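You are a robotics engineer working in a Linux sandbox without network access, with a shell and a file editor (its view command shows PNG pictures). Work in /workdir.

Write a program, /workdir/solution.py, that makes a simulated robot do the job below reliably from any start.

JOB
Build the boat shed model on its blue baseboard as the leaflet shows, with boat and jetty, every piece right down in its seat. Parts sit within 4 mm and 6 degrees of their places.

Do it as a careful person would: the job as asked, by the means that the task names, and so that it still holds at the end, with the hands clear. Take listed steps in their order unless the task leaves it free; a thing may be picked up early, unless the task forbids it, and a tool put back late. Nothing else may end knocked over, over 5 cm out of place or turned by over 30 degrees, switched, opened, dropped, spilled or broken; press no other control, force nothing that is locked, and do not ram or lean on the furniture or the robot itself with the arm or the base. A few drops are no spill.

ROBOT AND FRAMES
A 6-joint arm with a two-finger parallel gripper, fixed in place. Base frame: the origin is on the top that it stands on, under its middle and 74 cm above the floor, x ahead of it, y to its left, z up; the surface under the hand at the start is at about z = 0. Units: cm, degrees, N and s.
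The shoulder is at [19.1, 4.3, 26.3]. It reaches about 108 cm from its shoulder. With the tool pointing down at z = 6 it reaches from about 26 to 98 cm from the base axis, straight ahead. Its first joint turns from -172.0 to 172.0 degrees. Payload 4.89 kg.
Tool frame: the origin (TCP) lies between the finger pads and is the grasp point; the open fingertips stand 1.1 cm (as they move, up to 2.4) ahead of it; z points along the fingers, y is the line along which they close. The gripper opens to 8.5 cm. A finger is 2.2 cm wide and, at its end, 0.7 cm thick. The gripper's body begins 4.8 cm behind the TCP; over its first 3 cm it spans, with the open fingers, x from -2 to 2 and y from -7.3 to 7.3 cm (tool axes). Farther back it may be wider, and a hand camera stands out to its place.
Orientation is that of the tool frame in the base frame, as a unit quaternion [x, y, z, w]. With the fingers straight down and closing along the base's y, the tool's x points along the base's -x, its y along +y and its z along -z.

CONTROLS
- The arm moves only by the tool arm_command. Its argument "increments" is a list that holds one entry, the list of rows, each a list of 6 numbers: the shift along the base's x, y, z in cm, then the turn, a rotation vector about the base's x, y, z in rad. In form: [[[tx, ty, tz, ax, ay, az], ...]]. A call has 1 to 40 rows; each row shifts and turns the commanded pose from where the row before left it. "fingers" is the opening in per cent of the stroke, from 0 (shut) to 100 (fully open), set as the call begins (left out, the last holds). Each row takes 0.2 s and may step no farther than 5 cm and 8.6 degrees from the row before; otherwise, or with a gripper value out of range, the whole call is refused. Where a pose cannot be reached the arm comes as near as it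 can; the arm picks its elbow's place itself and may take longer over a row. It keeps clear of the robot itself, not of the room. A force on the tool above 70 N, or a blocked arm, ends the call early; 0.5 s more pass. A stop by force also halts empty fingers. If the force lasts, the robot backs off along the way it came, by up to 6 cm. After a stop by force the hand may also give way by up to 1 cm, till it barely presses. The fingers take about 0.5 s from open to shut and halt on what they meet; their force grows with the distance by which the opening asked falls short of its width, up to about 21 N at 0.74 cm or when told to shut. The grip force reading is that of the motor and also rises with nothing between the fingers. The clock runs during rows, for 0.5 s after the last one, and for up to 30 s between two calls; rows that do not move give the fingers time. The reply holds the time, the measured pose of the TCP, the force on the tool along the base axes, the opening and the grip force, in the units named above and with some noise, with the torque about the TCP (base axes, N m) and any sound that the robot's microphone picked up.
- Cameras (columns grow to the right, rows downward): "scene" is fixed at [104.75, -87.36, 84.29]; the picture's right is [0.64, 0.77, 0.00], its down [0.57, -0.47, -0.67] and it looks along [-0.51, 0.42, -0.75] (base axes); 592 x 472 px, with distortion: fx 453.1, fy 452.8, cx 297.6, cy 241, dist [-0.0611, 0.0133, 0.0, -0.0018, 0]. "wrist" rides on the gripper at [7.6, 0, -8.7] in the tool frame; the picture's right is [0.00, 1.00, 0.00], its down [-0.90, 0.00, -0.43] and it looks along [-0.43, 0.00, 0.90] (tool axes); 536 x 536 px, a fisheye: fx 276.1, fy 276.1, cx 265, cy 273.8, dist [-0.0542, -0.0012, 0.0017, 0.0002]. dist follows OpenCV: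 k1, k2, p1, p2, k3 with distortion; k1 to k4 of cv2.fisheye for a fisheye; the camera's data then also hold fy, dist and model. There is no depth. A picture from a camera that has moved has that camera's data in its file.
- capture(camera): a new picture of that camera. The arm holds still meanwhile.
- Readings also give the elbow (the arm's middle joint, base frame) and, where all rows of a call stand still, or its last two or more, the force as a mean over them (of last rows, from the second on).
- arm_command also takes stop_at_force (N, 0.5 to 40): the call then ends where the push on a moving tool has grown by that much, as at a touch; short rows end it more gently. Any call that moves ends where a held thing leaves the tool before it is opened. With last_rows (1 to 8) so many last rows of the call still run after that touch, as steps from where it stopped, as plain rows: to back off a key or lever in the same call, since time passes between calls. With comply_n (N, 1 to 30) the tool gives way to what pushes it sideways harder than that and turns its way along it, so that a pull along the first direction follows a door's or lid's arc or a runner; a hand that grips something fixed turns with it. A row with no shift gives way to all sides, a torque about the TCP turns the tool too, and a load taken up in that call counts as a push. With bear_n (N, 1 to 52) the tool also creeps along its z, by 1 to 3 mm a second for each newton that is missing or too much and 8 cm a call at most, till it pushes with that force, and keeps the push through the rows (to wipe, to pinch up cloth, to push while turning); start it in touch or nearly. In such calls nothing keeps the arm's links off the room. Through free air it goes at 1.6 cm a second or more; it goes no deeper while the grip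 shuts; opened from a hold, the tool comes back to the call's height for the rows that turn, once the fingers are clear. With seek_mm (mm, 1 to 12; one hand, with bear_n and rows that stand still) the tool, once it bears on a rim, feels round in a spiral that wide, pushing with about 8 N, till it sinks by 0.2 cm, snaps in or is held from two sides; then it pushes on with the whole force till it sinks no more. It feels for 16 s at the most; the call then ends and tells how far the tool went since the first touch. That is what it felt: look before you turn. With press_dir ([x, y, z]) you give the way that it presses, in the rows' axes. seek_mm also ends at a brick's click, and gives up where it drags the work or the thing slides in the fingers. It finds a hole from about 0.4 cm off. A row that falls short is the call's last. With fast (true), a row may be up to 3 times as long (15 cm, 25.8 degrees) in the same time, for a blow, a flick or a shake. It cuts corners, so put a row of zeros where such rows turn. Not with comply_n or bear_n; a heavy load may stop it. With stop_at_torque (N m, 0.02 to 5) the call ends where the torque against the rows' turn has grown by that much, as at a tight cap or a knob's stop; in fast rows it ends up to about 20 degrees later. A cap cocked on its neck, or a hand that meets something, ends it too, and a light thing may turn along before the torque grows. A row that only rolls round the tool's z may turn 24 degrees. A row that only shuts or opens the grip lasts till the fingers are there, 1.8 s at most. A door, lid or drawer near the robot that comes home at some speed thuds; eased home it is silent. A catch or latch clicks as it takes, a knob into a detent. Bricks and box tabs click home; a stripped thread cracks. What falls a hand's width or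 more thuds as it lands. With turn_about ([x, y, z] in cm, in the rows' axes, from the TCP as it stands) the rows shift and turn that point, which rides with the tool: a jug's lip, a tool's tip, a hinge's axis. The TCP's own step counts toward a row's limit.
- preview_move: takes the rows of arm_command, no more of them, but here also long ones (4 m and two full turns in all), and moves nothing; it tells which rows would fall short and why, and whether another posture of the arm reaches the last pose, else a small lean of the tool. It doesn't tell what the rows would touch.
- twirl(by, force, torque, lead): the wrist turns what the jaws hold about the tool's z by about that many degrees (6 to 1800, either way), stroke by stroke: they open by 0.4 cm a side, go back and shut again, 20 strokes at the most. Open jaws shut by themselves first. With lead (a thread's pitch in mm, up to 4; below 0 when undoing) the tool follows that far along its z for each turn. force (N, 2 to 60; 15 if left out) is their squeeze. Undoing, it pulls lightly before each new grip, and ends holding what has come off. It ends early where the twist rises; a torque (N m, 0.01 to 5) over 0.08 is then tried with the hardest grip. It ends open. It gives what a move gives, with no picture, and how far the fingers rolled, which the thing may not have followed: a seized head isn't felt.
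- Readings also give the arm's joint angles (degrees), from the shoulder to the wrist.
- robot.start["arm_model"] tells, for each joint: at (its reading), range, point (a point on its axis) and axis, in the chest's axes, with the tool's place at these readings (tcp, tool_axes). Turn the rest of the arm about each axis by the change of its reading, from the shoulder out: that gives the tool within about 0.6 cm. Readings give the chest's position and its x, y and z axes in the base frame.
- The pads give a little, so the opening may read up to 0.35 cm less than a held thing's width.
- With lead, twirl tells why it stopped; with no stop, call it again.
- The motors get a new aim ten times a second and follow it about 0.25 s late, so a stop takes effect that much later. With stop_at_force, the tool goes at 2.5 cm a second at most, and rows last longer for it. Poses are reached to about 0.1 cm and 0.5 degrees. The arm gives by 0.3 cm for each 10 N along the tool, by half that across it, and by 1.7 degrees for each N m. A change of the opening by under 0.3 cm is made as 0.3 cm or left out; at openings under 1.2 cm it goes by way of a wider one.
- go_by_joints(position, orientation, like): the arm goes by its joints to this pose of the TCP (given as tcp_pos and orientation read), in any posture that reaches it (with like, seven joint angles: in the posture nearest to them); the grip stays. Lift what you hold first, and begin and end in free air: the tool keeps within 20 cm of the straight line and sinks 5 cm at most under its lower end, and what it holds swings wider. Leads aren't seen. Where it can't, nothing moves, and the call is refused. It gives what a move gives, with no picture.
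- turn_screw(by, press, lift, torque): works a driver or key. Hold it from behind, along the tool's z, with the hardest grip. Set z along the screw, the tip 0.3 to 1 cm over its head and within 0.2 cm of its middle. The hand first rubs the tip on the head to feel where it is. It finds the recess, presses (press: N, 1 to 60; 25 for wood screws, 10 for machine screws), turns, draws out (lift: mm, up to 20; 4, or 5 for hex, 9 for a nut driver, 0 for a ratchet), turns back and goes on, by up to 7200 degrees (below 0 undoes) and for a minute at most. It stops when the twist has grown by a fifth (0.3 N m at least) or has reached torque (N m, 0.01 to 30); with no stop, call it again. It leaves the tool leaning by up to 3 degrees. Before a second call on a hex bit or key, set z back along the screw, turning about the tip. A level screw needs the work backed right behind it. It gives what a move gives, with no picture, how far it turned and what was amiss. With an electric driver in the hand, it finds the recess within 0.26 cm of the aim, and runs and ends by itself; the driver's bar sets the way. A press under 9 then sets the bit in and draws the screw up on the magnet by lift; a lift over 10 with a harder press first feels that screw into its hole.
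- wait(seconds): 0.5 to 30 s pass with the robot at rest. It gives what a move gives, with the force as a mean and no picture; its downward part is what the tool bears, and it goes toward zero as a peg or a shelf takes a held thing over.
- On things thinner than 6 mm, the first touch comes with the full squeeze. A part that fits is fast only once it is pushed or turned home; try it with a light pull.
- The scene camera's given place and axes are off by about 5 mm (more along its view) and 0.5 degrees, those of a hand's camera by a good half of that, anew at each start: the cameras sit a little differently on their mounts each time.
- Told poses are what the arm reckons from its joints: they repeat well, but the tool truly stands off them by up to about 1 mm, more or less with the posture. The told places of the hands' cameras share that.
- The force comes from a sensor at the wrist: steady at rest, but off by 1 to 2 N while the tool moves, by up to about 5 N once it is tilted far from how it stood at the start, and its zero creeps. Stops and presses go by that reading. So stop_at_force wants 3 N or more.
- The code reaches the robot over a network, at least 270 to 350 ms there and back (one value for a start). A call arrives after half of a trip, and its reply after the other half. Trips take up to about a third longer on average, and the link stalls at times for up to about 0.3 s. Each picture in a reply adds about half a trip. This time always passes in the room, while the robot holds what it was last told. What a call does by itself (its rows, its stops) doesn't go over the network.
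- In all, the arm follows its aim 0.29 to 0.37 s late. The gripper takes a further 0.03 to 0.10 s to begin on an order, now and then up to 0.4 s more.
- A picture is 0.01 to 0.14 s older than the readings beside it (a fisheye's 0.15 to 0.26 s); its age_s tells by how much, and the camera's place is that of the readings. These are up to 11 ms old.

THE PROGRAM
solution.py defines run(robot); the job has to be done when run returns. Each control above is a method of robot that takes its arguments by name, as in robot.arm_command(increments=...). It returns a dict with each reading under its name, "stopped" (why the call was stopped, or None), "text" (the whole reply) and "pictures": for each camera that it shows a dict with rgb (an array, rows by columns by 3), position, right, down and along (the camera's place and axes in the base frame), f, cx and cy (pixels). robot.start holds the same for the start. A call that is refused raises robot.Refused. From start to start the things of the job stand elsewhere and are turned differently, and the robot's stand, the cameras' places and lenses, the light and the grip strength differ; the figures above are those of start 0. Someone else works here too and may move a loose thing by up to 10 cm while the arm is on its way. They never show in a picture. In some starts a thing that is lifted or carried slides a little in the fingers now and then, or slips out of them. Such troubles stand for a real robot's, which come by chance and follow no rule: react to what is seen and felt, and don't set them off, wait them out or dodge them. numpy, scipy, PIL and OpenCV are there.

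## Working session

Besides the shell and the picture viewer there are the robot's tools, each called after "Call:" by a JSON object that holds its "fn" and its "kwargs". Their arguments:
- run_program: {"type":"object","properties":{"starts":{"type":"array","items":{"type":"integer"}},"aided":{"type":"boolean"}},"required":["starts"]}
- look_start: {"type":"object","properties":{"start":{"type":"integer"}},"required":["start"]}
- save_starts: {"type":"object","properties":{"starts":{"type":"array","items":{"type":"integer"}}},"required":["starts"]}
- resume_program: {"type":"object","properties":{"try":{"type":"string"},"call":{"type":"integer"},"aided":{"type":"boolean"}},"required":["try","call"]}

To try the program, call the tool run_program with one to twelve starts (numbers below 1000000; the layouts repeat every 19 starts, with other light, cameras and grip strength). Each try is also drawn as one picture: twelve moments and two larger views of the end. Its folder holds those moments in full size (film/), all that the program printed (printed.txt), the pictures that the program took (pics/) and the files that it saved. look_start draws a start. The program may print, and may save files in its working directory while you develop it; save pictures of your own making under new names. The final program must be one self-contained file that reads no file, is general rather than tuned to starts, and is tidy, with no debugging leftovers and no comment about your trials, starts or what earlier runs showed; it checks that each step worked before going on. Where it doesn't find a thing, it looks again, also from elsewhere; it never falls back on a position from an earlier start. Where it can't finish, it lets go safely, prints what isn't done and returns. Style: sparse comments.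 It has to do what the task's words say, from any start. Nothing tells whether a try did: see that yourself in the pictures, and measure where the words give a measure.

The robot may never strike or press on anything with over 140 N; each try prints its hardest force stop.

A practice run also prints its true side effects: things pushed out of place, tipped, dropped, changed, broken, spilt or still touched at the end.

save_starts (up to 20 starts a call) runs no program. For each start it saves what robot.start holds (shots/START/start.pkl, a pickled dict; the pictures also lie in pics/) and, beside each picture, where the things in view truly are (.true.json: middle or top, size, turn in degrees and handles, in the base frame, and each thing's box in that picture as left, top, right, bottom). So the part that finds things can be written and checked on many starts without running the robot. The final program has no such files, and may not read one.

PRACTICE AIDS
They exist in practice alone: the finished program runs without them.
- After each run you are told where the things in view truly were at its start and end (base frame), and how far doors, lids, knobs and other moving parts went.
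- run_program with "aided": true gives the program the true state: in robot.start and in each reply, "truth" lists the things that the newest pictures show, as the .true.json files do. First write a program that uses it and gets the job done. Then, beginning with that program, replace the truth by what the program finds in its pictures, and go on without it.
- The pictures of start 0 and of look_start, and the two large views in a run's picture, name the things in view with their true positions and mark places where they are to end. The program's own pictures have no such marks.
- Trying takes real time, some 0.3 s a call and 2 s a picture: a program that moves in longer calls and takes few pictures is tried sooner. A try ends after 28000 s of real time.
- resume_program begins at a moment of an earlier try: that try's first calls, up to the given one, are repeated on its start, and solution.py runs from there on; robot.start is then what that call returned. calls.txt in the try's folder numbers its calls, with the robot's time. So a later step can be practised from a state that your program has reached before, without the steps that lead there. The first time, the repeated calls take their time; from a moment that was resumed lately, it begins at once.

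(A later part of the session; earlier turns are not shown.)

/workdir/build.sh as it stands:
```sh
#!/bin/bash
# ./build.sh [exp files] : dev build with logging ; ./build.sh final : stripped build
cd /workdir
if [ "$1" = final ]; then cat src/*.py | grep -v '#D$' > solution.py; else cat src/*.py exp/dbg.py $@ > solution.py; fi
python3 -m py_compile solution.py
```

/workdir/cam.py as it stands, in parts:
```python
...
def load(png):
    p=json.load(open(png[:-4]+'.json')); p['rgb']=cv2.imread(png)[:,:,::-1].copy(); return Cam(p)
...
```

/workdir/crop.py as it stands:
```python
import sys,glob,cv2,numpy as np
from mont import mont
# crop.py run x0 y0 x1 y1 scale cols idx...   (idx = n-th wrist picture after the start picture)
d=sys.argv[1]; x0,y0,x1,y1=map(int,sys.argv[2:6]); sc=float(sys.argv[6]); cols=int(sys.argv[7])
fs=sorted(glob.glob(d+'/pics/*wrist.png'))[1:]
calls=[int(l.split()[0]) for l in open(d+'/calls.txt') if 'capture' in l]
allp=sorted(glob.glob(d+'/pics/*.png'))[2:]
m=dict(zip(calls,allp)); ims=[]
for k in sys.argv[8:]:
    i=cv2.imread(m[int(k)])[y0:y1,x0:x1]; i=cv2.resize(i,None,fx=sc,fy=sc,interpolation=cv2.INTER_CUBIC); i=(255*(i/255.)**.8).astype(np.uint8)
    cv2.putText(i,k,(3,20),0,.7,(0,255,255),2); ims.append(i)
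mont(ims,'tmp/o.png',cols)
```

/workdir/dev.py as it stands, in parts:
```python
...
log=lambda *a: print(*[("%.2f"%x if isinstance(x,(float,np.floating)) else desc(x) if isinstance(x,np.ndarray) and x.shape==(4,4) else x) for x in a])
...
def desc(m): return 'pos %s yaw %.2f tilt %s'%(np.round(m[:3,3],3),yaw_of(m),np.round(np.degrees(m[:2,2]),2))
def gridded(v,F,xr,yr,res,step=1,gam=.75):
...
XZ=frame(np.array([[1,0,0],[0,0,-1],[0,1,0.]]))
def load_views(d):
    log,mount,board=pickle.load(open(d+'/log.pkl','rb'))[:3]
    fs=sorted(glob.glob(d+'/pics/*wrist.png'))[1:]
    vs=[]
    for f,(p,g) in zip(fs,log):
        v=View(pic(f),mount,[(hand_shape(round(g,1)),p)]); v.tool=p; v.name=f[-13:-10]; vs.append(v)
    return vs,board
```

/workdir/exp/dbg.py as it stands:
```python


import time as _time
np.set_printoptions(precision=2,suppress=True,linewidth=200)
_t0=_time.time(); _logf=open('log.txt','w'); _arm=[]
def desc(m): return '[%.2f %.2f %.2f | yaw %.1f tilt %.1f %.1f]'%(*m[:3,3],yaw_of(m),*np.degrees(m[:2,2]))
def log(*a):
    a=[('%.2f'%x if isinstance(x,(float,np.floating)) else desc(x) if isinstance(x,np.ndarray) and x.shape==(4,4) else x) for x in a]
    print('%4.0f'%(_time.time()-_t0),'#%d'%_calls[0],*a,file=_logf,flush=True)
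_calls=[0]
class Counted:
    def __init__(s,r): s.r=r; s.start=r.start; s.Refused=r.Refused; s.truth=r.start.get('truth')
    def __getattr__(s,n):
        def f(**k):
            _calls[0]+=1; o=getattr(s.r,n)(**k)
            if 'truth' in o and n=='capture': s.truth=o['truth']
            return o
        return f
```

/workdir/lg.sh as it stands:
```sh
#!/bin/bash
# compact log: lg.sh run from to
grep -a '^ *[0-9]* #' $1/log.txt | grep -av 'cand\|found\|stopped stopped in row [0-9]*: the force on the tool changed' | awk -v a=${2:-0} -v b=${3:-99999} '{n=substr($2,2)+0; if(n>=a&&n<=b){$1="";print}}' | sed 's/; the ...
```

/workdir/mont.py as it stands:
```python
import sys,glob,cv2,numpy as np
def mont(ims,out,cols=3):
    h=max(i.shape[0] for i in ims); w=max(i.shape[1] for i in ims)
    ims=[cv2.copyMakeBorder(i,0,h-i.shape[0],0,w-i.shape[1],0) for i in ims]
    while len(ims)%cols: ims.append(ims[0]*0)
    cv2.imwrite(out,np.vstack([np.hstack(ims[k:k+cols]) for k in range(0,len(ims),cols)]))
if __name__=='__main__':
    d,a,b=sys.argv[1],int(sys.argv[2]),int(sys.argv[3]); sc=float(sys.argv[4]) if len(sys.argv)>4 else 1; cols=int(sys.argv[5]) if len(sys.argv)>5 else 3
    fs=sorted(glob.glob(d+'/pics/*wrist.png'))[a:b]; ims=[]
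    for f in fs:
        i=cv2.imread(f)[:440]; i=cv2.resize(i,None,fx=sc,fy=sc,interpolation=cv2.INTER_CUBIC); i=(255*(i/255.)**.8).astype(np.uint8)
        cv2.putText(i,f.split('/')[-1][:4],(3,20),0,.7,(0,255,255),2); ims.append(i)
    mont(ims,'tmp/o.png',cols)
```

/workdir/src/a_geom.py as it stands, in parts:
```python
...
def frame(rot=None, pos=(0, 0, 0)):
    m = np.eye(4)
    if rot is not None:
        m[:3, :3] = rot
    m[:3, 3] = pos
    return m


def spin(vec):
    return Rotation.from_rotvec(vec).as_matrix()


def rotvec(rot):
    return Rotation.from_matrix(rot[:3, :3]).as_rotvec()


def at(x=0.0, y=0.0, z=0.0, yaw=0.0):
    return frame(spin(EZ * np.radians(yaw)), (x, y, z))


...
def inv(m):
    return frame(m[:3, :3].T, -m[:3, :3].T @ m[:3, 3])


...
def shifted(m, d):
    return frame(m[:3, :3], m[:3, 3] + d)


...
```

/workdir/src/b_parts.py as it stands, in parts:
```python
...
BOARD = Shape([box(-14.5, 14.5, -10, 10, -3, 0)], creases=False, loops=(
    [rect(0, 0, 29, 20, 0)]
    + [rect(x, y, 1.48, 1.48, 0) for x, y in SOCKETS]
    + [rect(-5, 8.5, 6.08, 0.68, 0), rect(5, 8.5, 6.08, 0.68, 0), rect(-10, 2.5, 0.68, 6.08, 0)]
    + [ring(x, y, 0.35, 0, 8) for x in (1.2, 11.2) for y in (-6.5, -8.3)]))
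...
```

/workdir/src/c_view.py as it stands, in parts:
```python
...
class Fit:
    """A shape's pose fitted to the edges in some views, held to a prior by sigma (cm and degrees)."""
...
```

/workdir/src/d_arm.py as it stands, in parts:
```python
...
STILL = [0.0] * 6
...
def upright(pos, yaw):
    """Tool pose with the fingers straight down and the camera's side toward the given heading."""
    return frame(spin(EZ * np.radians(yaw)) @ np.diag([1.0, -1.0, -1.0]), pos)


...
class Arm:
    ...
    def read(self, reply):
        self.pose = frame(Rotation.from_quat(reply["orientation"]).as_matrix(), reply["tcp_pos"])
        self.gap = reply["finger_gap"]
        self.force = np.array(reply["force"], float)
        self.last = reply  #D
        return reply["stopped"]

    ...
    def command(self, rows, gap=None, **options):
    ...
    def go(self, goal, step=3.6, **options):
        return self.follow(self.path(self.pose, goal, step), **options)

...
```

```bash
cd /workdir && cat runs/008_start8/pics/$(ls runs/008_start8/pics | grep json | sed -n 10p); echo; python3 - <<'E'
import pickle
s=pickle.load(open('shots/8/start.pkl','rb'))
for k,v in s.items():
    if k!='pictures': print(k,str(v)[:700])
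print({k:v for k,v in s['pictures']['wrist'].items() if k!='rgb'})
E
cat > t14.py <<'E'
from dev import *
L=pickle.load(open('runs/009_start8/steps.pkl','rb'))
P=np.array([l[2][:3,3] for l in L])*10
for name,sel in (('tr',slice(0,40)),('all',slice(0,150))):
  res=[]
  for th in np.arange(0,180,1.):
    for s in np.arange(.5,1.6,.01):
        u=P[sel,:2]@[np.cos(np.radians(th)),np.sin(np.radians(th))]
        res.append((abs(np.exp(2j*np.pi*u/s).mean()),th,s))
  print(name,sorted(res)[::-1][:5])
  print(sorted([(abs(np.exp(2j*np.pi*P[sel,2]/s).mean()),s) for s in np.arange(.5,1.6,.01)])[::-1][:3])
E
python3 t14.py
```

```text
{"position": [23.92, -26.2, 36.78], "right": [0.8982, -0.4395, 0.0033], "down": [-0.399, -0.8121, 0.4257], "along": [-0.1845, -0.3837, -0.9048], "f": 276.1, "cx": 265.0, "cy": 273.8, "fy": 276.1, "dist": [-0.0542, -0.0012, 0.0017, 0.0002], "model": "fisheye", "age_s": 0.219}
stopped None
text time_s: 0.0
tcp_pos: [38.42, -20.3, 29.38]
orientation: [0.0, 1.0, 0.0, 0.0]
force: [0.0, 0.0, 0.0]
ft_torque: [0.0, 0.0, 0.0]
finger_gap: 8.5
grasp_force: 0.1
joint angles: [-52.6, -14.8, 0.0, 125.5, 110.7, 90.0, -52.6]
elbow: [0.01, 9.09, 67.41]
chest position: [0.01, -0.0, 26.31]
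chest axes: [[1.0, 0.0004, 0.0], [-0.0004, 1.0, 0.0], [0.0, 0.0, 1.0]]
time_s 0.0
tcp_pos [38.42, -20.3, 29.38]
orientation [0.0, 1.0, 0.0, 0.0]
force [0.0, 0.0, 0.0]
ft_torque [0.0, 0.0, 0.0]
finger_gap 8.5
grasp_force 0.1
joint angles [-52.6, -14.8, 0.0, 125.5, 110.7, 90.0, -52.6]
elbow [0.01, 9.09, 67.41]
chest position [0.01, -0.0, 26.31]
chest axes [[1.0, 0.0004, 0.0], [-0.0004, 1.0, 0.0], [0.0, 0.0, 1.0]]
arm_model {'at': [-52.62, -14.8, 0.0, 125.46, 110.66, 90.0, -52.63], 'range': [[-170.0, 170.0], [-95.0, 112.0], [0.0, 0.0], [2.0, 164.0], [-66.0, 273.0], [-170.0, 170.0], [-175.0, 175.0]], 'point': [[6.0, 0.0, 0.0], [16.97, 8.38, 0.0], [16.97, 8.38, 0.0], [-0.04, 9.05, 41.09], [22.23, -20.09, 27.27], [32.32, -12.38, 27.27], [38.4, -20.33, 17.27]], 'axis': [[0.0, 0.0, 1.0], [0.7946, 0.6072, 0.0], [0.0, 0.0, 0.0], [0.7946, 0.6072, 0.0], [-0.7946, -0.6072, 0.0], [-0.6072, 0.7946, -0.0001], [0.0, -0.0001, -1.0]], 'slides': [False, False, False, False, False, False, False], 'tcp': [38.4, -20.33, 3.06], 'tool_axes': [[-1.0, -0.0003, 0.0], [-0.0003, 1.0, -0.0001], [0.0, -0.0001, -1.0]]}
{'position': array([ 30.75, -20.33,  38.05]), 'right': array([2.e-04, 1.e+00, 8.e-04]), 'down': array([ 9.031e-01, -5.000e-04,  4.294e-01]), 'along': array([ 4.294e-01,  7.000e-04, -9.031e-01]), 'f': 276.1, 'cx': 265.0, 'cy': 273.8, 'fy': 276.1, 'dist': array([-0.0542, -0.0012,  0.0017,  0.0002]), 'model': 'fisheye', 'age_s': 0.194}
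tr [(np.float64(0.8038079893759656), np.float64(152.0), np.float64(1.0700000000000005)), (np.float64(0.8036879213487212), np.float64(152.0), np.float64(1.0800000000000005)), (np.float64(0.8024154883620489), np.float64(152.0), np.float64(1.0600000000000005)), (np.float64(0.8021407379824247), np.float64(152.0), np.float64(1.0900000000000005)), (np.float64(0.7994271791129413), np.float64(152.0), np.float64(1.0500000000000005))]
[(np.float64(0.6313787332247495), np.float64(0.9500000000000004)), (np.float64(0.6151477786059127), np.float64(0.9400000000000004)), (np.float64(0.6079814474908776), np.float64(0.9600000000000004))]
all [(np.float64(0.4207766345073068), np.float64(58.0), np.float64(1.520000000000001)), (np.float64(0.4180011598842703), np.float64(58.0), np.float64(1.530000000000001)), (np.float64(0.4160392066666356), np.float64(58.0), np.float64(1.510000000000001)), (np.float64(0.4143582993632327), np.float64(59.0), np.float64(1.510000000000001)), (np.float64(0.41198536589499213), np.float64(59.0), np.float64(1.5000000000000009))]
[(np.float64(0.3037535610367603), np.float64(0.9600000000000004)), (np.float64(0.30147627350034195), np.float64(0.9500000000000004)), (np.float64(0.29623826226346844), np.float64(0.9700000000000004))]
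```

```bash
cd /workdir && cat > t14.py <<'E'
from dev import *
L=pickle.load(open('runs/009_start8/steps.pkl','rb'))
P=np.array([l[2][:3,3] for l in L])*10
C=np.cumsum([l[0][:3] for l in L],0)*10
for name,sel in (('tr',slice(0,40)),('all',slice(0,150))):
  res=[]
  for th in np.arange(0,180,1.):
    d=np.array([np.cos(np.radians(th)),np.sin(np.radians(th)),0])
    res.append((min((np.std(P[sel]@d-s*np.round((C[sel]@d)/s+o)),s,o) for o in np.arange(0,1,.02) for s in (.5,.8,1,1.2,1.5)),th,np.std((P-C)[sel]@d)))
  print(name)
  for r in sorted(res)[:6]: print(np.round(np.r_[r[0],r[1:]],3))
  print('z',min((np.std(P[sel,2]-s*np.round(C[sel,2]/s+o)),s,o) for o in np.arange(0,1,.02) for s in (.5,.8,1,1.2,1.5)),np.std((P-C)[sel,2]))
R=L[0][1].copy()
for k,(row,p,q,q2) in enumerate(L[:82]):
    R=frame(spin(row[3:])@R[:3,:3],R[:3,3]+row[:3])
    if k>=39: print(k,np.degrees(rotvec(R@inv(L[0][1]))).round(2),np.degrees(rotvec(q@inv(L[0][1]))).round(2),((q[:3,3]-R[:3,3])*10).round(1))
E
python3 t14.py
```

```text
tr
[  0.25    1.2     0.04  150.      0.333]
[  0.255   1.      0.92  149.      0.332]
[  0.265   1.      0.94  148.      0.331]
[  0.269   1.2     0.    147.      0.33 ]
[  0.278   1.2     0.98  146.      0.329]
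[  0.278   0.5     0.22  123.      0.312]
z (np.float64(0.34379317910627705), 0.8, np.float64(0.92)) 0.377302776815034
all
[ 0.287  0.5    0.9   62.     0.315]
[ 0.299  0.5    0.92  57.     0.314]
[ 0.301  0.5    0.84  97.     0.331]
[ 0.302  0.8    0.24  56.     0.313]
[ 0.303  0.8    0.24  55.     0.313]
[ 0.304  0.5    0.88  58.     0.314]
z (np.float64(0.3606783731926411), 1, np.float64(0.7000000000000001)) 0.3542996286004226
39 [0. 0. 0.] [-0.07  0.15 -0.  ] [ 0.8 -0.2  1. ]
40 [0.1  0.41 0.27] [0.2  0.54 0.62] [-0.1  0.3  1. ]
41 [-0.06  0.35  0.11] [0.2  0.54 0.51] [-0.1  0.3  1. ]
42 [-0.53 -0.01 -0.15] [-0.46  0.41  0.15] [-0.2  0.5  1. ]
43 [-0.75 -0.23 -0.06] [-0.72  0.02 -0.  ] [ 0.7 -0.1  1. ]
44 [-0.18  0.09  0.29] [-0.11  0.04  0.51] [-0.1  0.3  1. ]
45 [0.13 0.21 0.79] [0.19 0.54 1.13] [-0.   0.3  1. ]
46 [0.36 0.21 0.29] [0.2  0.54 0.51] [-0.   0.2  1. ]
47 [ 0.34 -0.14 -0.15] [0.59 0.27 0.  ] [-0.   0.2  0.9]
48 [ 0.35  0.2  -0.4 ] [0.59 0.27 0.  ] [-0.   0.2  0.9]
49 [ 0.67  0.23 -0.82] [ 0.7   0.23 -0.36] [-0.   0.2  0.9]
50 [ 1.23  0.12 -1.06] [ 1.39  0.47 -0.83] [-0.  -0.   0.8]
51 [ 1.65 -0.33 -0.78] [ 1.74  0.1  -0.36] [-0.  -0.   0.8]
52 [ 1.28 -0.46 -1.1 ] [ 1.52 -0.19 -0.83] [-0.1 -0.   0.8]
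53 [ 1.69 -0.58 -0.53] [ 1.52 -0.19 -0.36] [-0.1 -0.   0.7]
54 [ 1.84 -0.35 -0.51] [ 2.17 -0.06 -0.36] [-0.1 -0.1  0.7]
55 [ 1.61 -0.47  0.03] [ 1.52 -0.19  0.15] [-0.1  0.1  0.7]
56 [1.26 0.12 0.33] [1.28 0.51 0.62] [0.1 0.1 0.7]
57 [1.09 0.29 0.18] [1.28 0.51 0.62] [0.1 0.1 0.7]
58 [ 0.95  0.29 -0.4 ] [ 0.85  0.66 -0.11] [0.1 0.2 0.6]
59 [ 0.94  0.85 -0.66] [ 1.16  1.16 -0.58] [0.2 0.1 0.6]
60 [ 1.24  0.78 -1.  ] [ 1.16  1.16 -0.58] [0.2 0.1 0.6]
61 [ 1.73  0.2  -1.23] [ 1.74  0.09 -1.08] [ 0.1 -0.   0.6]
62 [ 2.33 -0.07 -0.81] [ 2.44  0.33 -0.61] [ 0.2 -0.1  0.6]
63 [ 2.46  0.3  -0.66] [ 2.44  0.33 -0.61] [ 0.2 -0.1  0.6]
64 [ 2.29  0.6  -1.23] [ 2.7   0.72 -1.08] [ 0.3 -0.2  0.6]
65 [ 2.23  0.45 -1.26] [ 2.7   0.72 -1.08] [ 0.3 -0.2  0.6]
66 [ 1.79  0.11 -1.18] [ 1.9   0.53 -1.08] [ 0.3 -0.   0.5]
67 [ 1.65  0.46 -1.06] [ 1.9   0.53 -1.08] [ 0.3 -0.   0.5]
68 [ 2.08  0.75 -0.94] [ 2.17  0.92 -0.61] [0.5 0.1 0.3]
69 [ 1.82  1.08 -1.24] [ 1.67  1.22 -1.08] [0.6 0.1 0.3]
70 [ 1.31  1.63 -1.21] [ 1.65  1.84 -1.08] [ 0.5 -0.   0.3]
71 [ 1.63  1.67 -1.07] [ 1.65  1.84 -1.08] [ 0.5 -0.   0.3]
72 [ 1.08  1.29 -0.86] [ 1.28  1.49 -0.62] [0.4 0.1 0.3]
73 [ 1.16  0.89 -0.32] [ 0.97  0.99 -0.11] [0.3 0.2 0.3]
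74 [ 0.75  0.89 -0.75] [ 0.97  0.99 -0.58] [0.3 0.1 0.3]
75 [ 1.01  0.62 -1.18] [ 0.97  0.99 -1.09] [0.3 0.1 0.2]
76 [ 0.47  0.23 -1.55] [ 0.67  0.49 -1.55] [0.4 0.3 0.1]
77 [ 0.52  0.17 -1.  ] [ 0.67  0.49 -1.09] [ 0.3  0.3 -0. ]
78 [ 1.06  0.53 -0.8 ] [ 1.04  0.84 -0.58] [ 0.4  0.2 -0. ]
79 [ 1.47  1.06 -1.37] [ 1.67  1.22 -1.23] [ 0.4 -0.   0.1]
80 [ 0.99  0.04 -2.37] [ 1.21  0.29 -2.32] [ 0.4 -0.7  0.3]
81 [ 0.48  0.52 -2.87] [ 0.43  0.82 -2.68] [-0.1 -0.  -0. ]
```

```bash
cd /workdir && ./lg.sh runs/008_start8 30 200 150 | grep -v 'board\|plan' | head -120
```

```text
 #36 refit boat [0.11 -0.01 0.13 | yaw -0.1 tilt 0.1 -0.0] 0.96 261 [0.95 0.96 1. 0.95 0.96 0.97] 0.82
 #39 probe -1.55 0 2.30 [0.3 0.1 0.5]
 #42 probe 0.35 0 2.33 [-0.4 -0.5 0.4]
 #45 refit jetty [0.09 -0.03 0.06 | yaw 0.1 tilt -0.0 0.0] 0.98 184 [0.98 0.97 1. 0.97 0.99 0.93] 1.00
 #49 gripped 3.18 [1.2 0.5 0. ] [-0.01 -0.10 -0.02 | yaw 0.4 tilt -0.2 0.3]
 #52 hold [0.03 0.01 0.04 0.08 0.44 0.02] 0.95 152 [0.95 0.93 0.99 0.92 0.99 0.9 ]
 #53 aimed [ 0.03 -0.03 1.69 0.03 -0.05 1.7 ]
 #54 hold [-0.04 -0.01 0.03 0.05 -0.09 0.02] 0.97 152 [0.98 0.94 0.99 0.95 1. 0.92]
 #55 aimed [ 0.01 -0.02 1.66 0.01 -0.01 1.72]
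 #56 down 4 [-0.04 0.01 -0.81 -0.04 0.02 -0.75] [ 0.5 -0.5 0.9]
 #57 down 10 [-0.05 0.01 -0.84 -0.05 0.03 -0.77] [ 0.6 -0.4 1.3]
 #58 down 20 [-0.07 0.01 -0.86 -0.07 0.02 -0.77] [-0.2 1.4 11.2]
 #59 hold [ 0.05 0.02 -0.04 0.07 0.5 -0.09] 0.98 152 [0.98 0.96 1. 0.96 1. 0.94]
 #59 seated [ 0.02 0.01 -0.78 0.02 0.01 -0.78] [-0.2 1.4 11.2]
 #62 after [6.18 -7.35 -2.02 | yaw 180.0 tilt 0.1 -0.1] 0.98
 #64 refit boat [-0.04 0.07 0.01 | yaw -0.0 tilt -0.0 0.0] 0.98 287 [0.99 0.98 0.96 0.98 0.99 0.98] 0.78
 #68 gripped 3.74 [-0.2 0.4 0.4] [0.01 -0.07 -0.00 | yaw 0.3 tilt 0.1 0.5]
 #71 hold [-0.08 0.03 0.08 0.05 -0.4 -0.12] 0.95 258 [0.96 0.95 0.96 0.96 0.96 0.99]
 #72 aimed [ 0. -0.02 1.21 0. -0.04 1.23]
 #73 hold [ 0.01 0.01 -0.01 0.03 -0.04 0.03] 0.96 258 [0.98 0.95 0.97 0.96 0.98 0.99]
 #74 aimed [-0. -0.03 1.2 -0.01 -0.05 1.19]
 #75 down 4 [ 0.01 -0.01 0.74 0.01 -0.03 0.73] [ 0.5 -0.3 0.5]
 #76 stopped stopped in row 4: it sank and bears again, or is held from two sides
 #76 seek [ 0.47 -0.03 0.04 0.47 -0.04 0.01] [-0.4 0.3 1.6] 
 #77 down 10 [ 0.46 -0.02 0.04 0.46 -0.03 0.01] [-0.8 0.2 0.8]
 #78 down 20 [ 0.37 0.01 -0.39 0.37 0. -0.45] [ 0.7 4.3 17.9]
 #79 hold [-0.08 -0.02 -0.43 -0.05 -0.86 0.11] 0.96 256 [1. 0.93 0.98 0.95 1. 1. ]
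 #79 seated [ 0.48 -0.01 0.01 0.48 -0.03 0.03] [ 0.7 4.3 17.9]
 #82 after [3.40 2.48 0.07 | yaw -0.1 tilt -0.4 -0.2] 1.00
 #84 refit door wall [-0.12 -0.03 -0.02 | yaw -0.0 tilt -0.1 -0.0] 0.67 195 [0.99 0.64 0.98 0.62 0.99 0.58] 1.00
 #88 gripped 0.59 [0. 0.1 0. ] [0.06 0.02 -0.06 | yaw 0.1 tilt -0.8 -0.2]
 #91 hold [ 0.09 -0.04 -0.16 0.24 1.72 -0.04] 0.72 148 [0.79 0.68 0.94 0.82 0.64 0.81]
 #92 aimed [-0.1 -0.14 1.59 -0.09 -0.14 1.64]
 #93 hold [ 0.01 0.02 -0.07 0.04 0.6 0.04] 0.74 143 [0.79 0.73 0.95 0.68 0.68 0.82]
 #94 aimed [0.06 0.1 1.71 0.08 0.1 1.75]
 #95 down 4 [0.05 0.09 1.37 0.06 0.09 1.41] [-0.4 0. 0.9]
 #96 seek [0.06 0.08 0.91 0. 0.08 1. ] [3.6 3.4 7.4] 
 #97 down 10 [ 0.08 0.16 0.92 -0.02 0.16 0.98] [ 1.5 -0.2 1.4]
 #98 seek [ 0.07 0.35 0.87 -0.04 0.35 0.97] [3.4 4. 7.4] 
 #99 down 20 [-0.02 0.66 -0.41 -0.05 0.66 -0.39] [-0.9 2.9 22.6]
 #100 hold [-0.06 -0.06 -0.07 -0.3 -1.77 0.3 ] 0.37 155 [0.21 0.4 0.74 0.23 0.33 0.39]
 #100 seated [-0.02 0.66 -0.41 -0.05 0.66 -0.39] [-0.9 2.9 22.6]
 #103 after [-10.12 2.12 0.91 | yaw -90.3 tilt 0.7 -1.7] 0.78
 #105 refit window wall [0.54 -0.06 0.04 | yaw 0.5 tilt 0.0 -0.1] 0.77 207 [0.15 0.79 0.05 0.75 0.04 0.83] 0.93
 #105 FAILED lost
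 #107 refit window wall [-0.03 -0.08 -0.02 | yaw 0.8 tilt -0.1 0.1] 0.67 207 [0.99 0.64 0.99 0.64 0.99 0.56] 1.00
 #111 gripped 0.59 [0.5 0.2 0.1] [0.06 0.01 0.06 | yaw -0.0 tilt -0.9 -0.1]
 #114 hold [ 0.06 -0.01 -0.07 0.38 1.6 0.86] 0.43 151 [0.77 0.41 0.94 0.5 0.64 0.46]
 #115 aimed [ 0.02 -0.02 1.72 0.02 -0.03 1.72]
 #116 hold [ 0.24 -0.04 -0.29 0.58 3.4 0.47] 0.58 124 [0.99 0.53 0.99 0.64 0.99 0.52]
 #117 aimed [-0.11 -0.01 1.78 -0.11 -0. 1.69]
 #118 down 4 [-0.1 0.01 1.36 -0.11 0.02 1.27] [ 0.1 -0.3 0.2]
 #119 seek [-0.03 0.16 0.91 -0.03 0.11 0.78] [2.6 1. 7.2] 
 #120 down 10 [-0.01 0.1 0.89 -0.01 0.11 0.77] [0.3 0.8 0.3]
 #121 down 20 [0.06 0.1 0.84 0.06 0.13 0.75] [0.4 1.3 1.1]
 #122 hold [ 0.32 0.05 0.02 0.33 -0.58 -0.1 ] 0.56 151 [0.92 0.58 0.65 0.41 0.92 0.52]
 #122 seated [0.31 0.08 0.83 0.31 0.12 0.67] [0.4 1.3 1.1]
 #125 after [5.54 8.37 -0.53 | yaw -0.4 tilt 0.4 1.3] 0.58
 #127 refit post [0.04 -0.02 0.01 | yaw 0.0 tilt 0.0 -0.0] 0.86 187 [0.88 0.99 1. 1. 0.89 0.89] 1.00
 #131 gripped 1.40 [-0.1 -0.6 0.5] [0.02 -0.01 -0.05 | yaw 0.1 tilt -0.1 -0.2]
 #134 hold [-0.01 -0.03 -0.08 0.34 -0.7 0.07] 0.89 143 [0.96 0.84 0.96 0.94 0.99 0.98]
 #135 aimed [0.01 0.1 2.11 0. 0.1 2.09]
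 #136 hold [-0.06 -0.01 0.09 -0.22 1.11 0.01] 0.67 143 [0.9 0.65 0.91 0.57 0.93 0.76]
 #137 aimed [-0.01 0. 2.12 -0. 0. 2.13]
 #138 down 4 [-0.03 -0.02 -0.45 -0.03 -0.02 -0.44] [-0.5 -0.1 0.7]
 #139 down 10 [-0.02 -0.04 -0.45 -0.02 -0.04 -0.44] [-0.6 0.2 0.9]
 #140 down 20 [-0.07 -0.01 -0.48 -0.07 -0.01 -0.47] [-1.7 4.3 17.8]
 #141 hold [ 0.06 -0. -0.01 0.33 -0.04 -0.03] 0.58 116 [0.68 0.55 0.71 0.6 0.58 0.65]
 #141 seated [-0.02 -0.06 -0.47 -0.01 -0.06 -0.46] [-1.7 4.3 17.8]
 #144 after [-9.94 8.64 -2.01 | yaw -90.7 tilt -0.3 -1.0] 0.84
 #146 refit post [0.02 -0.00 0.01 | yaw -1.3 tilt 0.1 0.0] 0.90 188 [0.91 0.99 1. 1. 0.92 0.93] 0.99
 #150 gripped 1.40 [ 0.2 -0.4 0. ] [-0.02 -0.04 -0.03 | yaw 0.2 tilt 0.1 0.2]
 #153 hold [-0.03 -0.02 0.09 0.09 -2.37 0.07] 0.97 145 [0.97 0.95 0.97 0.97 0.99 1. ]
 #154 aimed [-0.13 -0. 2.17 -0.13 0. 2.15]
 #155 hold [ 0.03 0.05 -0.01 -0.14 -3.7 -0.09] 0.92 142 [0.9 0.93 0.97 0.92 0.34 0.95]
 #156 aimed [0.05 0.05 2.08 0.05 0.03 2.08]
 #157 down 4 [0.06 0.02 1.45 0.06 0.01 1.46] [ 2.5 -2.4 2.1]
 #158 seek [0.31 0.03 1.23 0.31 0.02 1.24] [-1. -2.6 7.3] 
 #159 down 10 [ 0.33 -0.04 1.24 0.33 -0.03 1.26] [-0.1 -1.9 1.5]
 #160 down 20 [ 0.32 -0.11 1.24 0.32 -0.1 1.25] [-0.9 -1.8 1.4]
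 #161 hold [-0.2 0.03 0.15 0.72 -4.9 0.08] 0.73 124 [0.83 0.64 0.81 0.74 0.82 0.62]
 #161 seated [-0.57 -0.04 1.16 -0.57 -0.03 1.05] [-0.9 -1.8 1.4]
 #164 after [-0.12 8.58 -0.77 | yaw -1.3 tilt 2.6 -1.1] 0.72
 #166 refit post [0.00 0.01 0.01 | yaw -0.4 tilt 0.0 0.0] 0.89 187 [0.9 0.99 1. 1. 0.9 0.92] 1.00
 #170 gripped 1.40 [ 0.4 -0.1 1. ] [0.01 -0.01 0.06 | yaw -0.2 tilt -0.4 0.6]
 #173 hold [-0.02 -0.01 -0. 0.2 3.96 0.01] 0.98 152 [0.97 0.98 0.99 1. 0.91 0.99]
 #174 aimed [ 0.06 -0.13 2.09 0.06 -0.13 2.1 ]
 #175 hold [ 0.28 -0. 0.09 -0.22 3.77 0.16] 0.89 160 [0.61 0.89 0.45 0.97 0.94 0.98]
 #176 aimed [ 0.05 -0.02 2.05 0.05 -0.03 2.07]
 #177 down 4 [0. 0.01 1.6 0. 0. 1.6 ] [-2.7 2.4 -0.3]
 #178 seek [-0.37 0.02 1.09 -0.37 0.04 1.08] [ 0.5 -2. 6.2] 
 #179 down 10 [-0.34 -0.01 1.1 -0.34 0.01 1.08] [ 0.9 -1.3 1.6]
 #180 down 20 [-0.45 -0.05 1.05 -0.46 -0.03 1.02] [ 1.1 -1.1 1.9]
 #181 hold [ 0.16 -0.02 0.01 -0.56 4.97 0.25] 0.79 151 [0.73 0.71 0.74 0.87 0.73 0.97]
 #181 seated [ 0.42 -0.1 0.99 0.42 -0.09 1.08] [ 1.1 -1.1 1.9]
 #184 after [10.14 8.43 -1.99 | yaw 0.3 tilt -2.4 -0.1] 0.68
 #186 refit post [0.02 0.04 0.02 | yaw 0.5 tilt -0.0 -0.0] 0.83 187 [0.85 0.99 1. 1. 0.89 0.85] 1.00
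 #190 gripped 1.40 [-1.1 -0.5 -0.2] [0.03 0.02 0.01 | yaw -0.2 tilt -0.5 -0.3]
 #193 hold [ 0.26 0. 0.09 -0.6 1.45 -0.22] 0.49 164 [0.28 0.52 0.4 0.49 0.04 0.52]
 #194 aimed [ 0.04 -0. 2.09 0.02 -0. 2.09]
 #195 hold [ 0.28 0.02 0.07 -0.67 1.9 -0.2 ] 0.49 168 [0.44 0.48 0.59 0.48 0.08 0.57]
 #196 aimed [ 0.03 -0.01 2.1 0.04 -0.01 2.1 ]
 #197 down 4 [ 0.05 -0.01 1.18 0.05 -0.01 1.18] [ 0.2 -0.3 1. ]
 #198 down 10 [-0. 0.01 1.13 -0. 0.01 1.13] [ 0. -0.6 1.1]
 #199 down 20 [-0.04 0.18 1.02 -0.04 0.18 1. ] [-0.6 -0.3 1.8]
 #200 hold [ 0.08 -0.01 0.05 -0.79 0.72 -0.07] 0.45 151 [0.31 0.43 0.35 0.48 0.25 0.5 ]
 #200 seated [-0.04 0.18 1.02 -0.04 0.18 1. ] [-0.6 -0.3 1.8]
```

```bash
cd /workdir && python3 crop.py runs/008_start8 130 60 410 420 1.6 4 84 91 93 100 103 107 114 125
```

```text
(no output)
```

View /workdir/tmp/o.png

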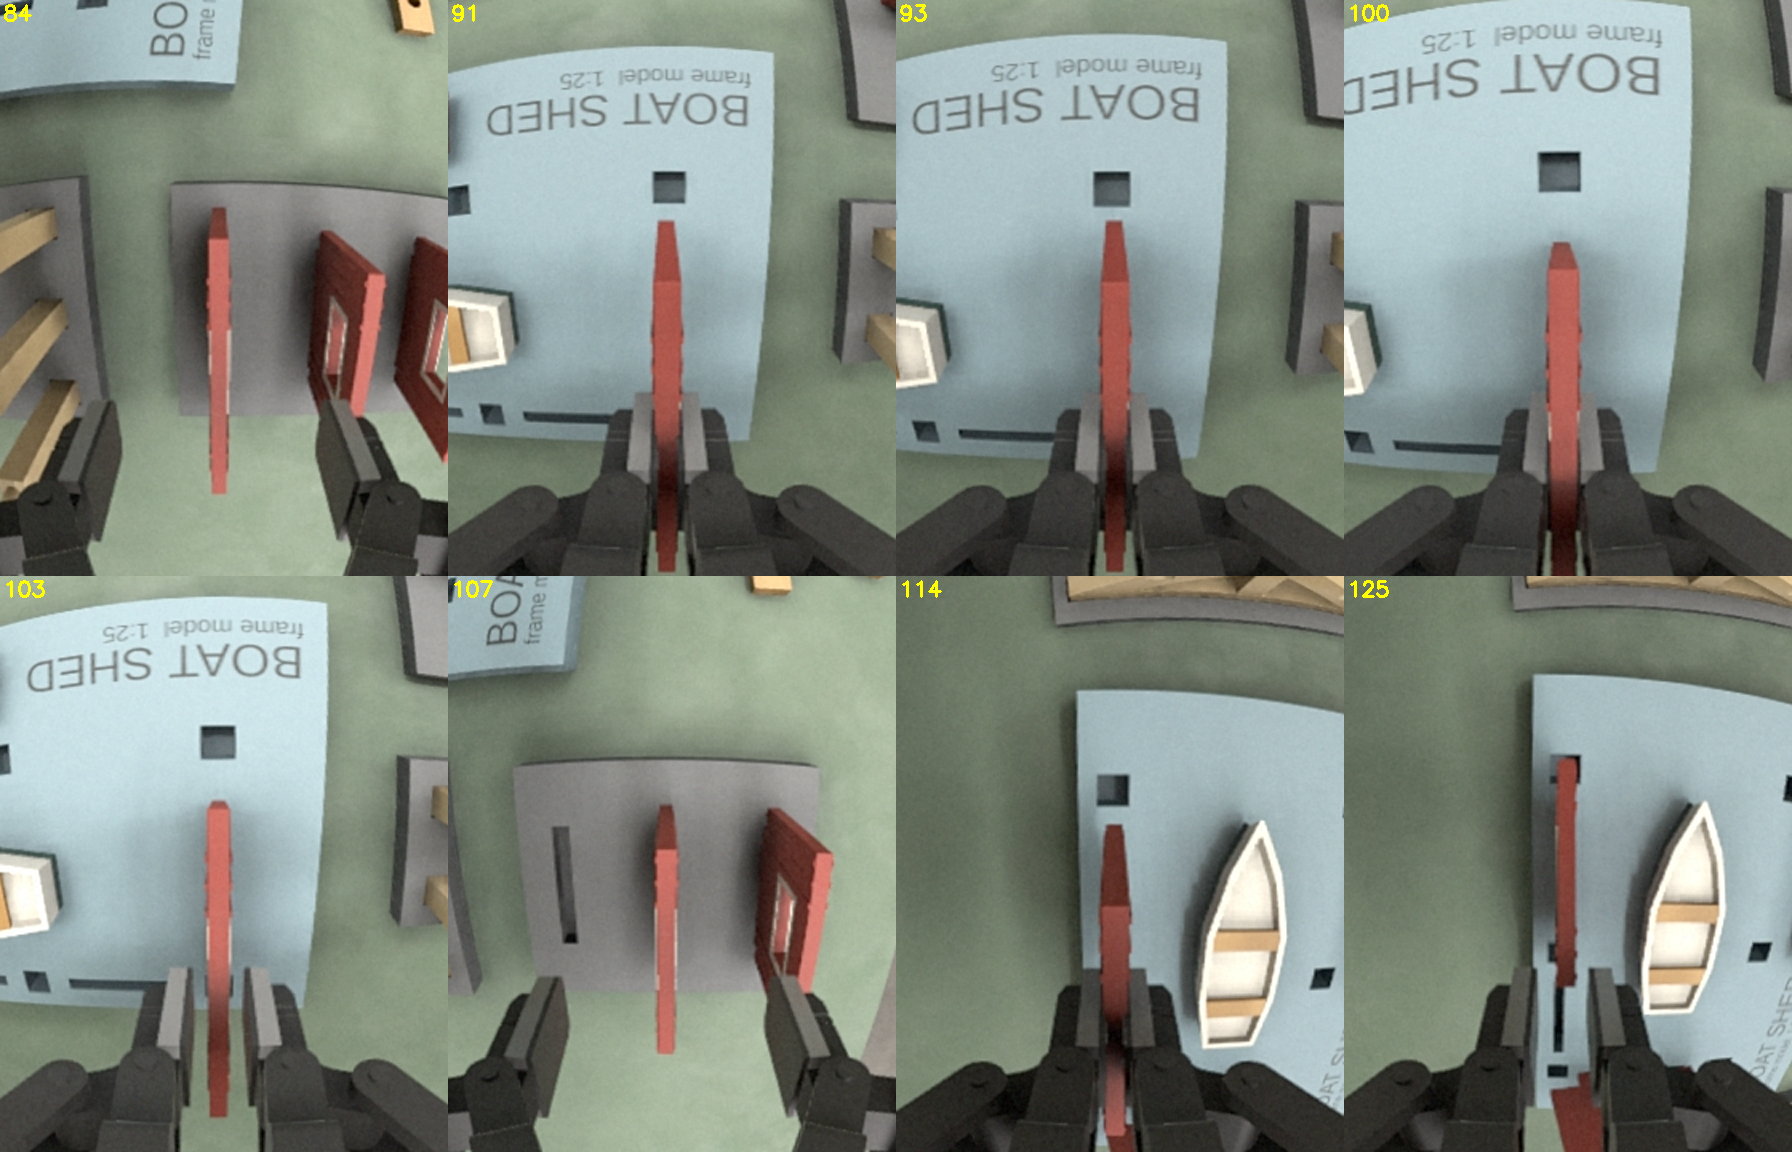

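```bash
cd /workdir && python3 crop.py runs/008_start8 40 40 496 420 1.2 3 134 153 193 214 231 250
```

```text
(no output)
```

View /workdir/tmp/o.png

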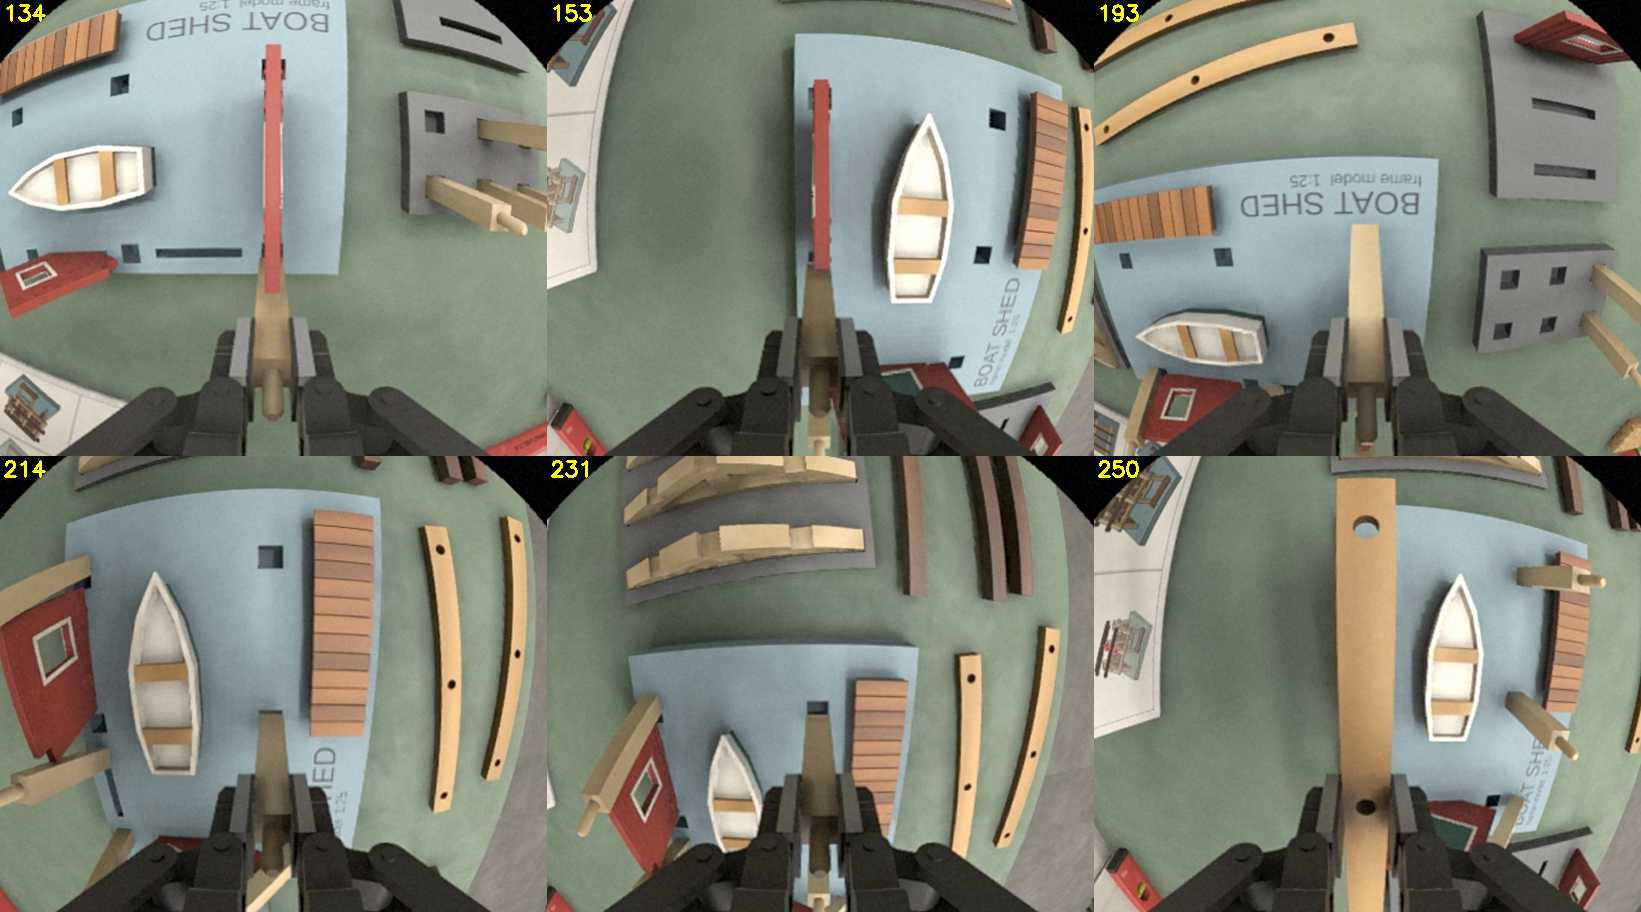

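```bash
cd /workdir && cat > t15.py <<'E'
from dev import *
d='runs/008_start8'
vs,board=load_views(d)
calls=[int(l.split()[0]) for l in open(d+'/calls.txt') if 'capture' in l]
allp=sorted(glob.glob(d+'/pics/*.png'))[2:]
name={p[-13:-10]:c for c,p in zip(calls,allp) if 'wrist' in p}
V={name[v.name]:v for v in vs}
if __name__=='__main__':
    print(sorted(V)); print(desc(board))
    print([l for l in open(d+'/log.txt') if 'calib' in l])
    b=Fit([V[214]],BOARD,at(35.9,-50.8,3,135),(1,1,.1,.15,.15,2),(),(2,2,0,0,0,6)); print(desc(b.pose),b.score)
    b2=Fit([V[214]],BOARD,board,(1,1,.1,.15,.15,2),(),(2,2,0,0,0,6)); print(desc(b2.pose),b2.score)
    B=max((b,b2),key=lambda f:f.score).pose
    ims=[]
    for c in (214,216+3,222):
        ims.append(gridded(V[c],B@at(5,8.2,0)@XZ,(-6,6),(-1.5,9.5),.022,gam=.55))
    mont(ims,'tmp/o.png',3)
E
python3 t15.py
```

```text
[3, 5, 7, 9, 11, 13, 15, 17, 19, 21, 24, 26, 28, 30, 32, 34, 36, 45, 52, 54, 59, 62, 64, 71, 73, 79, 82, 84, 91, 93, 100, 103, 105, 107, 114, 116, 122, 125, 127, 134, 136, 141, 144, 146, 153, 155, 161, 164, 166, 173, 175, 181, 184, 186, 193, 195, 200, 203, 205, 212, 214, 219, 222, 224, 231, 233, 238, 241, 243, 250, 252, 259, 262, 264, 271, 273, 278, 281, 283, 290]
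pos [ 34.571 -49.585   3.031] yaw 130.40 tilt [ 0.14 -0.08]
['  17 #11 calib [34.56 -49.56 3.03 | yaw 130.4 tilt 0.1 -0.1] 0.27 [-0.   -0.07 -0.12  0.   -0.   -0.  ]\n']
pos [ 34.562 -49.599   3.05 ] yaw 130.47 tilt [ 0.06 -0.14] 0.7195249199867249
pos [ 34.564 -49.599   3.049] yaw 130.47 tilt [ 0.1  -0.15] 0.7192531824111938
```

View /workdir/tmp/o.png

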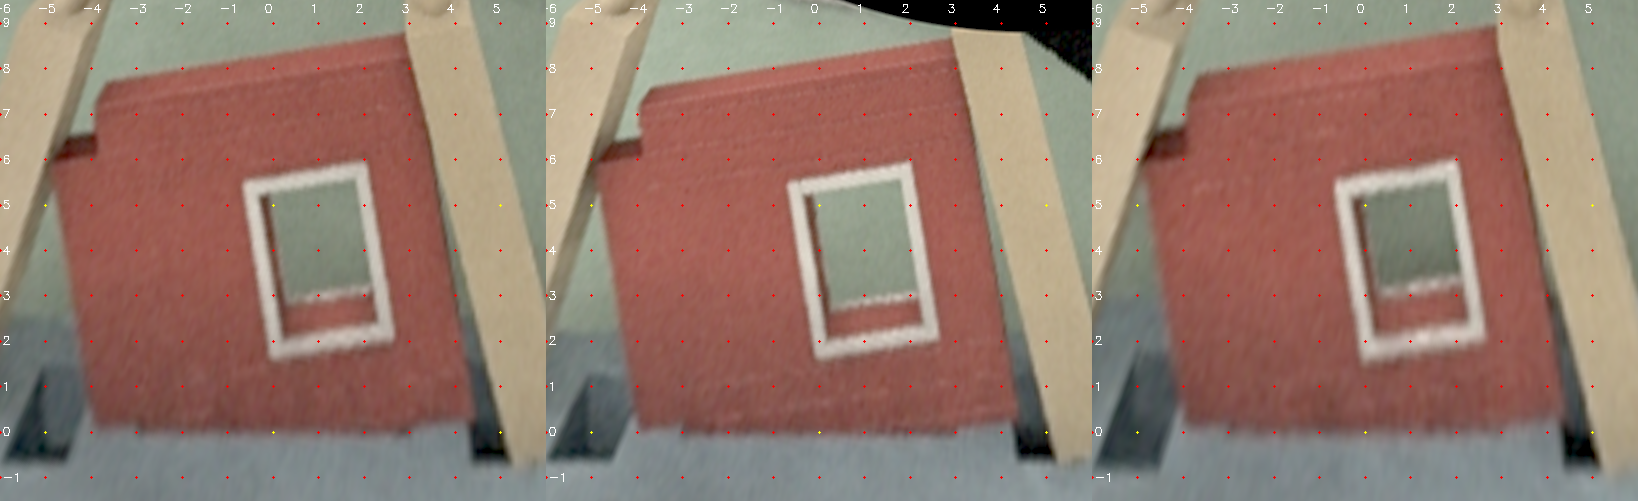

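```bash
cd /workdir && cat > exp/e5.py <<'E'


import pickle
def run(robot):
    a=Arm(robot); rng=np.random.default_rng(1); L=[]
    def rec(tag,cmd): L.append((tag,np.array(cmd,float),a.pose,a.last['time_s']))
    def step(tag,row,**k): a.command([list(map(float,row))]+[STILL]*2,**k); rec(tag,row)
    for pos,yaw in (((35,-50,25),140),((50,-62,22),200)):
        a.go(upright(pos,yaw),rest=3); rec('go',np.zeros(6))
        for k in range(2): a.read(robot.wait(seconds=15)); rec('wait',np.zeros(6))
        for k in range(2): a.command([STILL]*40); rec('still',np.zeros(6))
        for ax in range(3):
            for k in range(16): step('t%d'%ax,np.eye(6)[ax]*.025)
        for ax in range(3,6):
            for k in range(12): step('r%d'%ax,np.eye(6)[ax]*np.radians(.15))
        for k in range(8):
            g=shifted(upright(pos,yaw),rng.uniform(-.15,.15,3))@frame(spin(np.radians(rng.uniform(-.6,.6,3))))
            try:
                a.read(robot.go_by_joints(position=g[:3,3].tolist(),orientation=Rotation.from_matrix(g[:3,:3]).as_quat().tolist()))
            except robot.Refused as e: print('refused',e)
            rec('joints',np.r_[g[:3,3],np.degrees(rotvec(g@inv(a.pose)))])
            a.command([STILL]*2); rec('after',np.zeros(6))
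            a.command([[0,0,-.1,0,0,0]]*10+[STILL]*2); rec('down',np.r_[0,0,-1,0,0,0])
            a.command([[0,0,.1,0,0,0]]*10+[STILL]*2); rec('up',np.r_[0,0,1,0,0,0])
    pickle.dump(L,open('steps.pkl','wb'))
E
./build.sh exp/e5.py
```

```text
(no output)
```

Call:
{"fn": "run_program", "kwargs": {"starts": [8,3], "aided": true}}

```text
start 8: the program ran to its end; ended at 508 s after 242 calls; force stops 0; side effects: none; picture: runs/010_start8/film.png
truly, at the start (base frame, cm): boat shed baseboard middle [34.6, -49.6, 1.9], turned 130.0 degrees; model post middle [52.6, -75.0, 6.2], turned 135.0 degrees; model post middle [49.2, -71.7, 6.2], turned 135.0 degrees; model post middle [45.9, -68.4, 6.2], turned 135.0 degrees; model post middle [56.0, -71.6, 6.2], turned 135.0 degrees; model post middle [52.6, -68.3, 6.2], turned 135.0 degrees; model post middle [49.3, -65.0, 6.2], turned 135.0 degrees; model window wall middle [65.8, -55.1, 4.7], turned 135.0 degrees; model window wall middle [62.2, -58.7, 4.7], turned 135.0 degrees; model door wall middle [58.7, -62.2, 4.7], turned 135.0 degrees; model rowing boat middle [35.1, -83.6, 1.2], turned -113.0 degrees; model jetty middle [72.6, -67.7, 1.9], turned -180.0 degrees; model wall beam middle [49.0, -30.1, 0.6], turned 133.0 degrees; model wall beam middle [46.0, -36.9, 0.6], turned 140.0 degrees; model roof truss middle [19.5, -35.0, 3.8], turned 135.0 degrees; model roof truss middle [15.6, -31.1, 3.8], turned 135.0 degrees
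truly, at the end (base frame, cm): boat shed baseboard middle [34.6, -49.6, 1.9], turned 130.0 degrees; model post middle [52.6, -75.0, 6.2], turned 135.0 degrees; model post middle [49.2, -71.7, 6.2], turned 135.0 degrees; model post middle [45.9, -68.4, 6.2], turned 135.0 degrees; model post middle [56.0, -71.6, 6.2], turned 135.0 degrees; model post middle [52.6, -68.3, 6.2], turned 135.0 degrees; model post middle [49.3, -65.0, 6.2], turned 135.0 degrees; model window wall middle [65.8, -55.1, 4.7], turned 135.0 degrees; model window wall middle [62.2, -58.7, 4.7], turned 135.0 degrees; model door wall middle [58.7, -62.2, 4.7], turned 135.0 degrees; model rowing boat middle [35.1, -83.6, 1.2], turned -113.0 degrees; model jetty middle [72.6, -67.7, 1.9], turned -180.0 degrees; model wall beam middle [49.0, -30.1, 0.6], turned 133.0 degrees; model wall beam middle [46.0, -36.9, 0.6], turned 140.0 degrees; model roof truss middle [19.5, -35.0, 3.8], turned 135.0 degrees; model roof truss middle [15.6, -31.1, 3.8], turned 135.0 degrees

start 3: the program ran to its end; ended at 511 s after 242 calls; force stops 0; side effects: none; picture: runs/010_start3/film.png
truly, at the start (base frame, cm): boat shed baseboard middle [31.8, -49.3, 1.9], turned 133.0 degrees; model post middle [52.5, -75.0, 6.2], turned 135.0 degrees; model post middle [49.2, -71.7, 6.2], turned 135.0 degrees; model post middle [45.9, -68.4, 6.2], turned 135.0 degrees; model post middle [55.9, -71.6, 6.2], turned 135.0 degrees; model post middle [52.6, -68.3, 6.2], turned 135.0 degrees; model post middle [49.3, -65.0, 6.2], turned 135.0 degrees; model window wall middle [65.8, -55.2, 4.7], turned 135.0 degrees; model window wall middle [62.2, -58.7, 4.7], turned 135.0 degrees; model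 door wall middle [58.7, -62.2, 4.7], turned 135.0 degrees; model rowing boat middle [60.8, -81.5, 1.2], turned -171.0 degrees; model jetty middle [79.0, -71.5, 1.9], turned 0.0 degrees; model wall beam middle [44.5, -41.9, 0.6], turned 130.0 degrees; model wall beam middle [47.9, -37.0, 0.6], turned 136.0 degrees; model roof truss middle [19.4, -35.0, 3.8], turned 135.0 degrees; model roof truss middle [15.6, -31.1, 3.8], turned 135.0 degrees
truly, at the end (base frame, cm): boat shed baseboard middle [31.8, -49.3, 1.9], turned 133.0 degrees; model post middle [52.5, -75.0, 6.2], turned 135.0 degrees; model post middle [49.2, -71.7, 6.2], turned 135.0 degrees; model post middle [45.9, -68.4, 6.2], turned 135.0 degrees; model post middle [55.9, -71.6, 6.2], turned 135.0 degrees; model post middle [52.6, -68.3, 6.2], turned 135.0 degrees; model post middle [49.3, -65.0, 6.2], turned 135.0 degrees; model window wall middle [65.8, -55.2, 4.7], turned 135.0 degrees; model window wall middle [62.2, -58.7, 4.7], turned 135.0 degrees; model door wall middle [58.7, -62.2, 4.7], turned 135.0 degrees; model rowing boat middle [60.8, -81.5, 1.2], turned -171.0 degrees; model jetty middle [79.0, -71.5, 1.9], turned 0.0 degrees; model wall beam middle [44.5, -41.9, 0.6], turned 130.0 degrees; model wall beam middle [47.9, -37.0, 0.6], turned 136.0 degrees; model roof truss middle [19.4, -35.0, 3.8], turned 135.0 degrees; model roof truss middle [15.6, -31.1, 3.8], turned 135.0 degrees
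```

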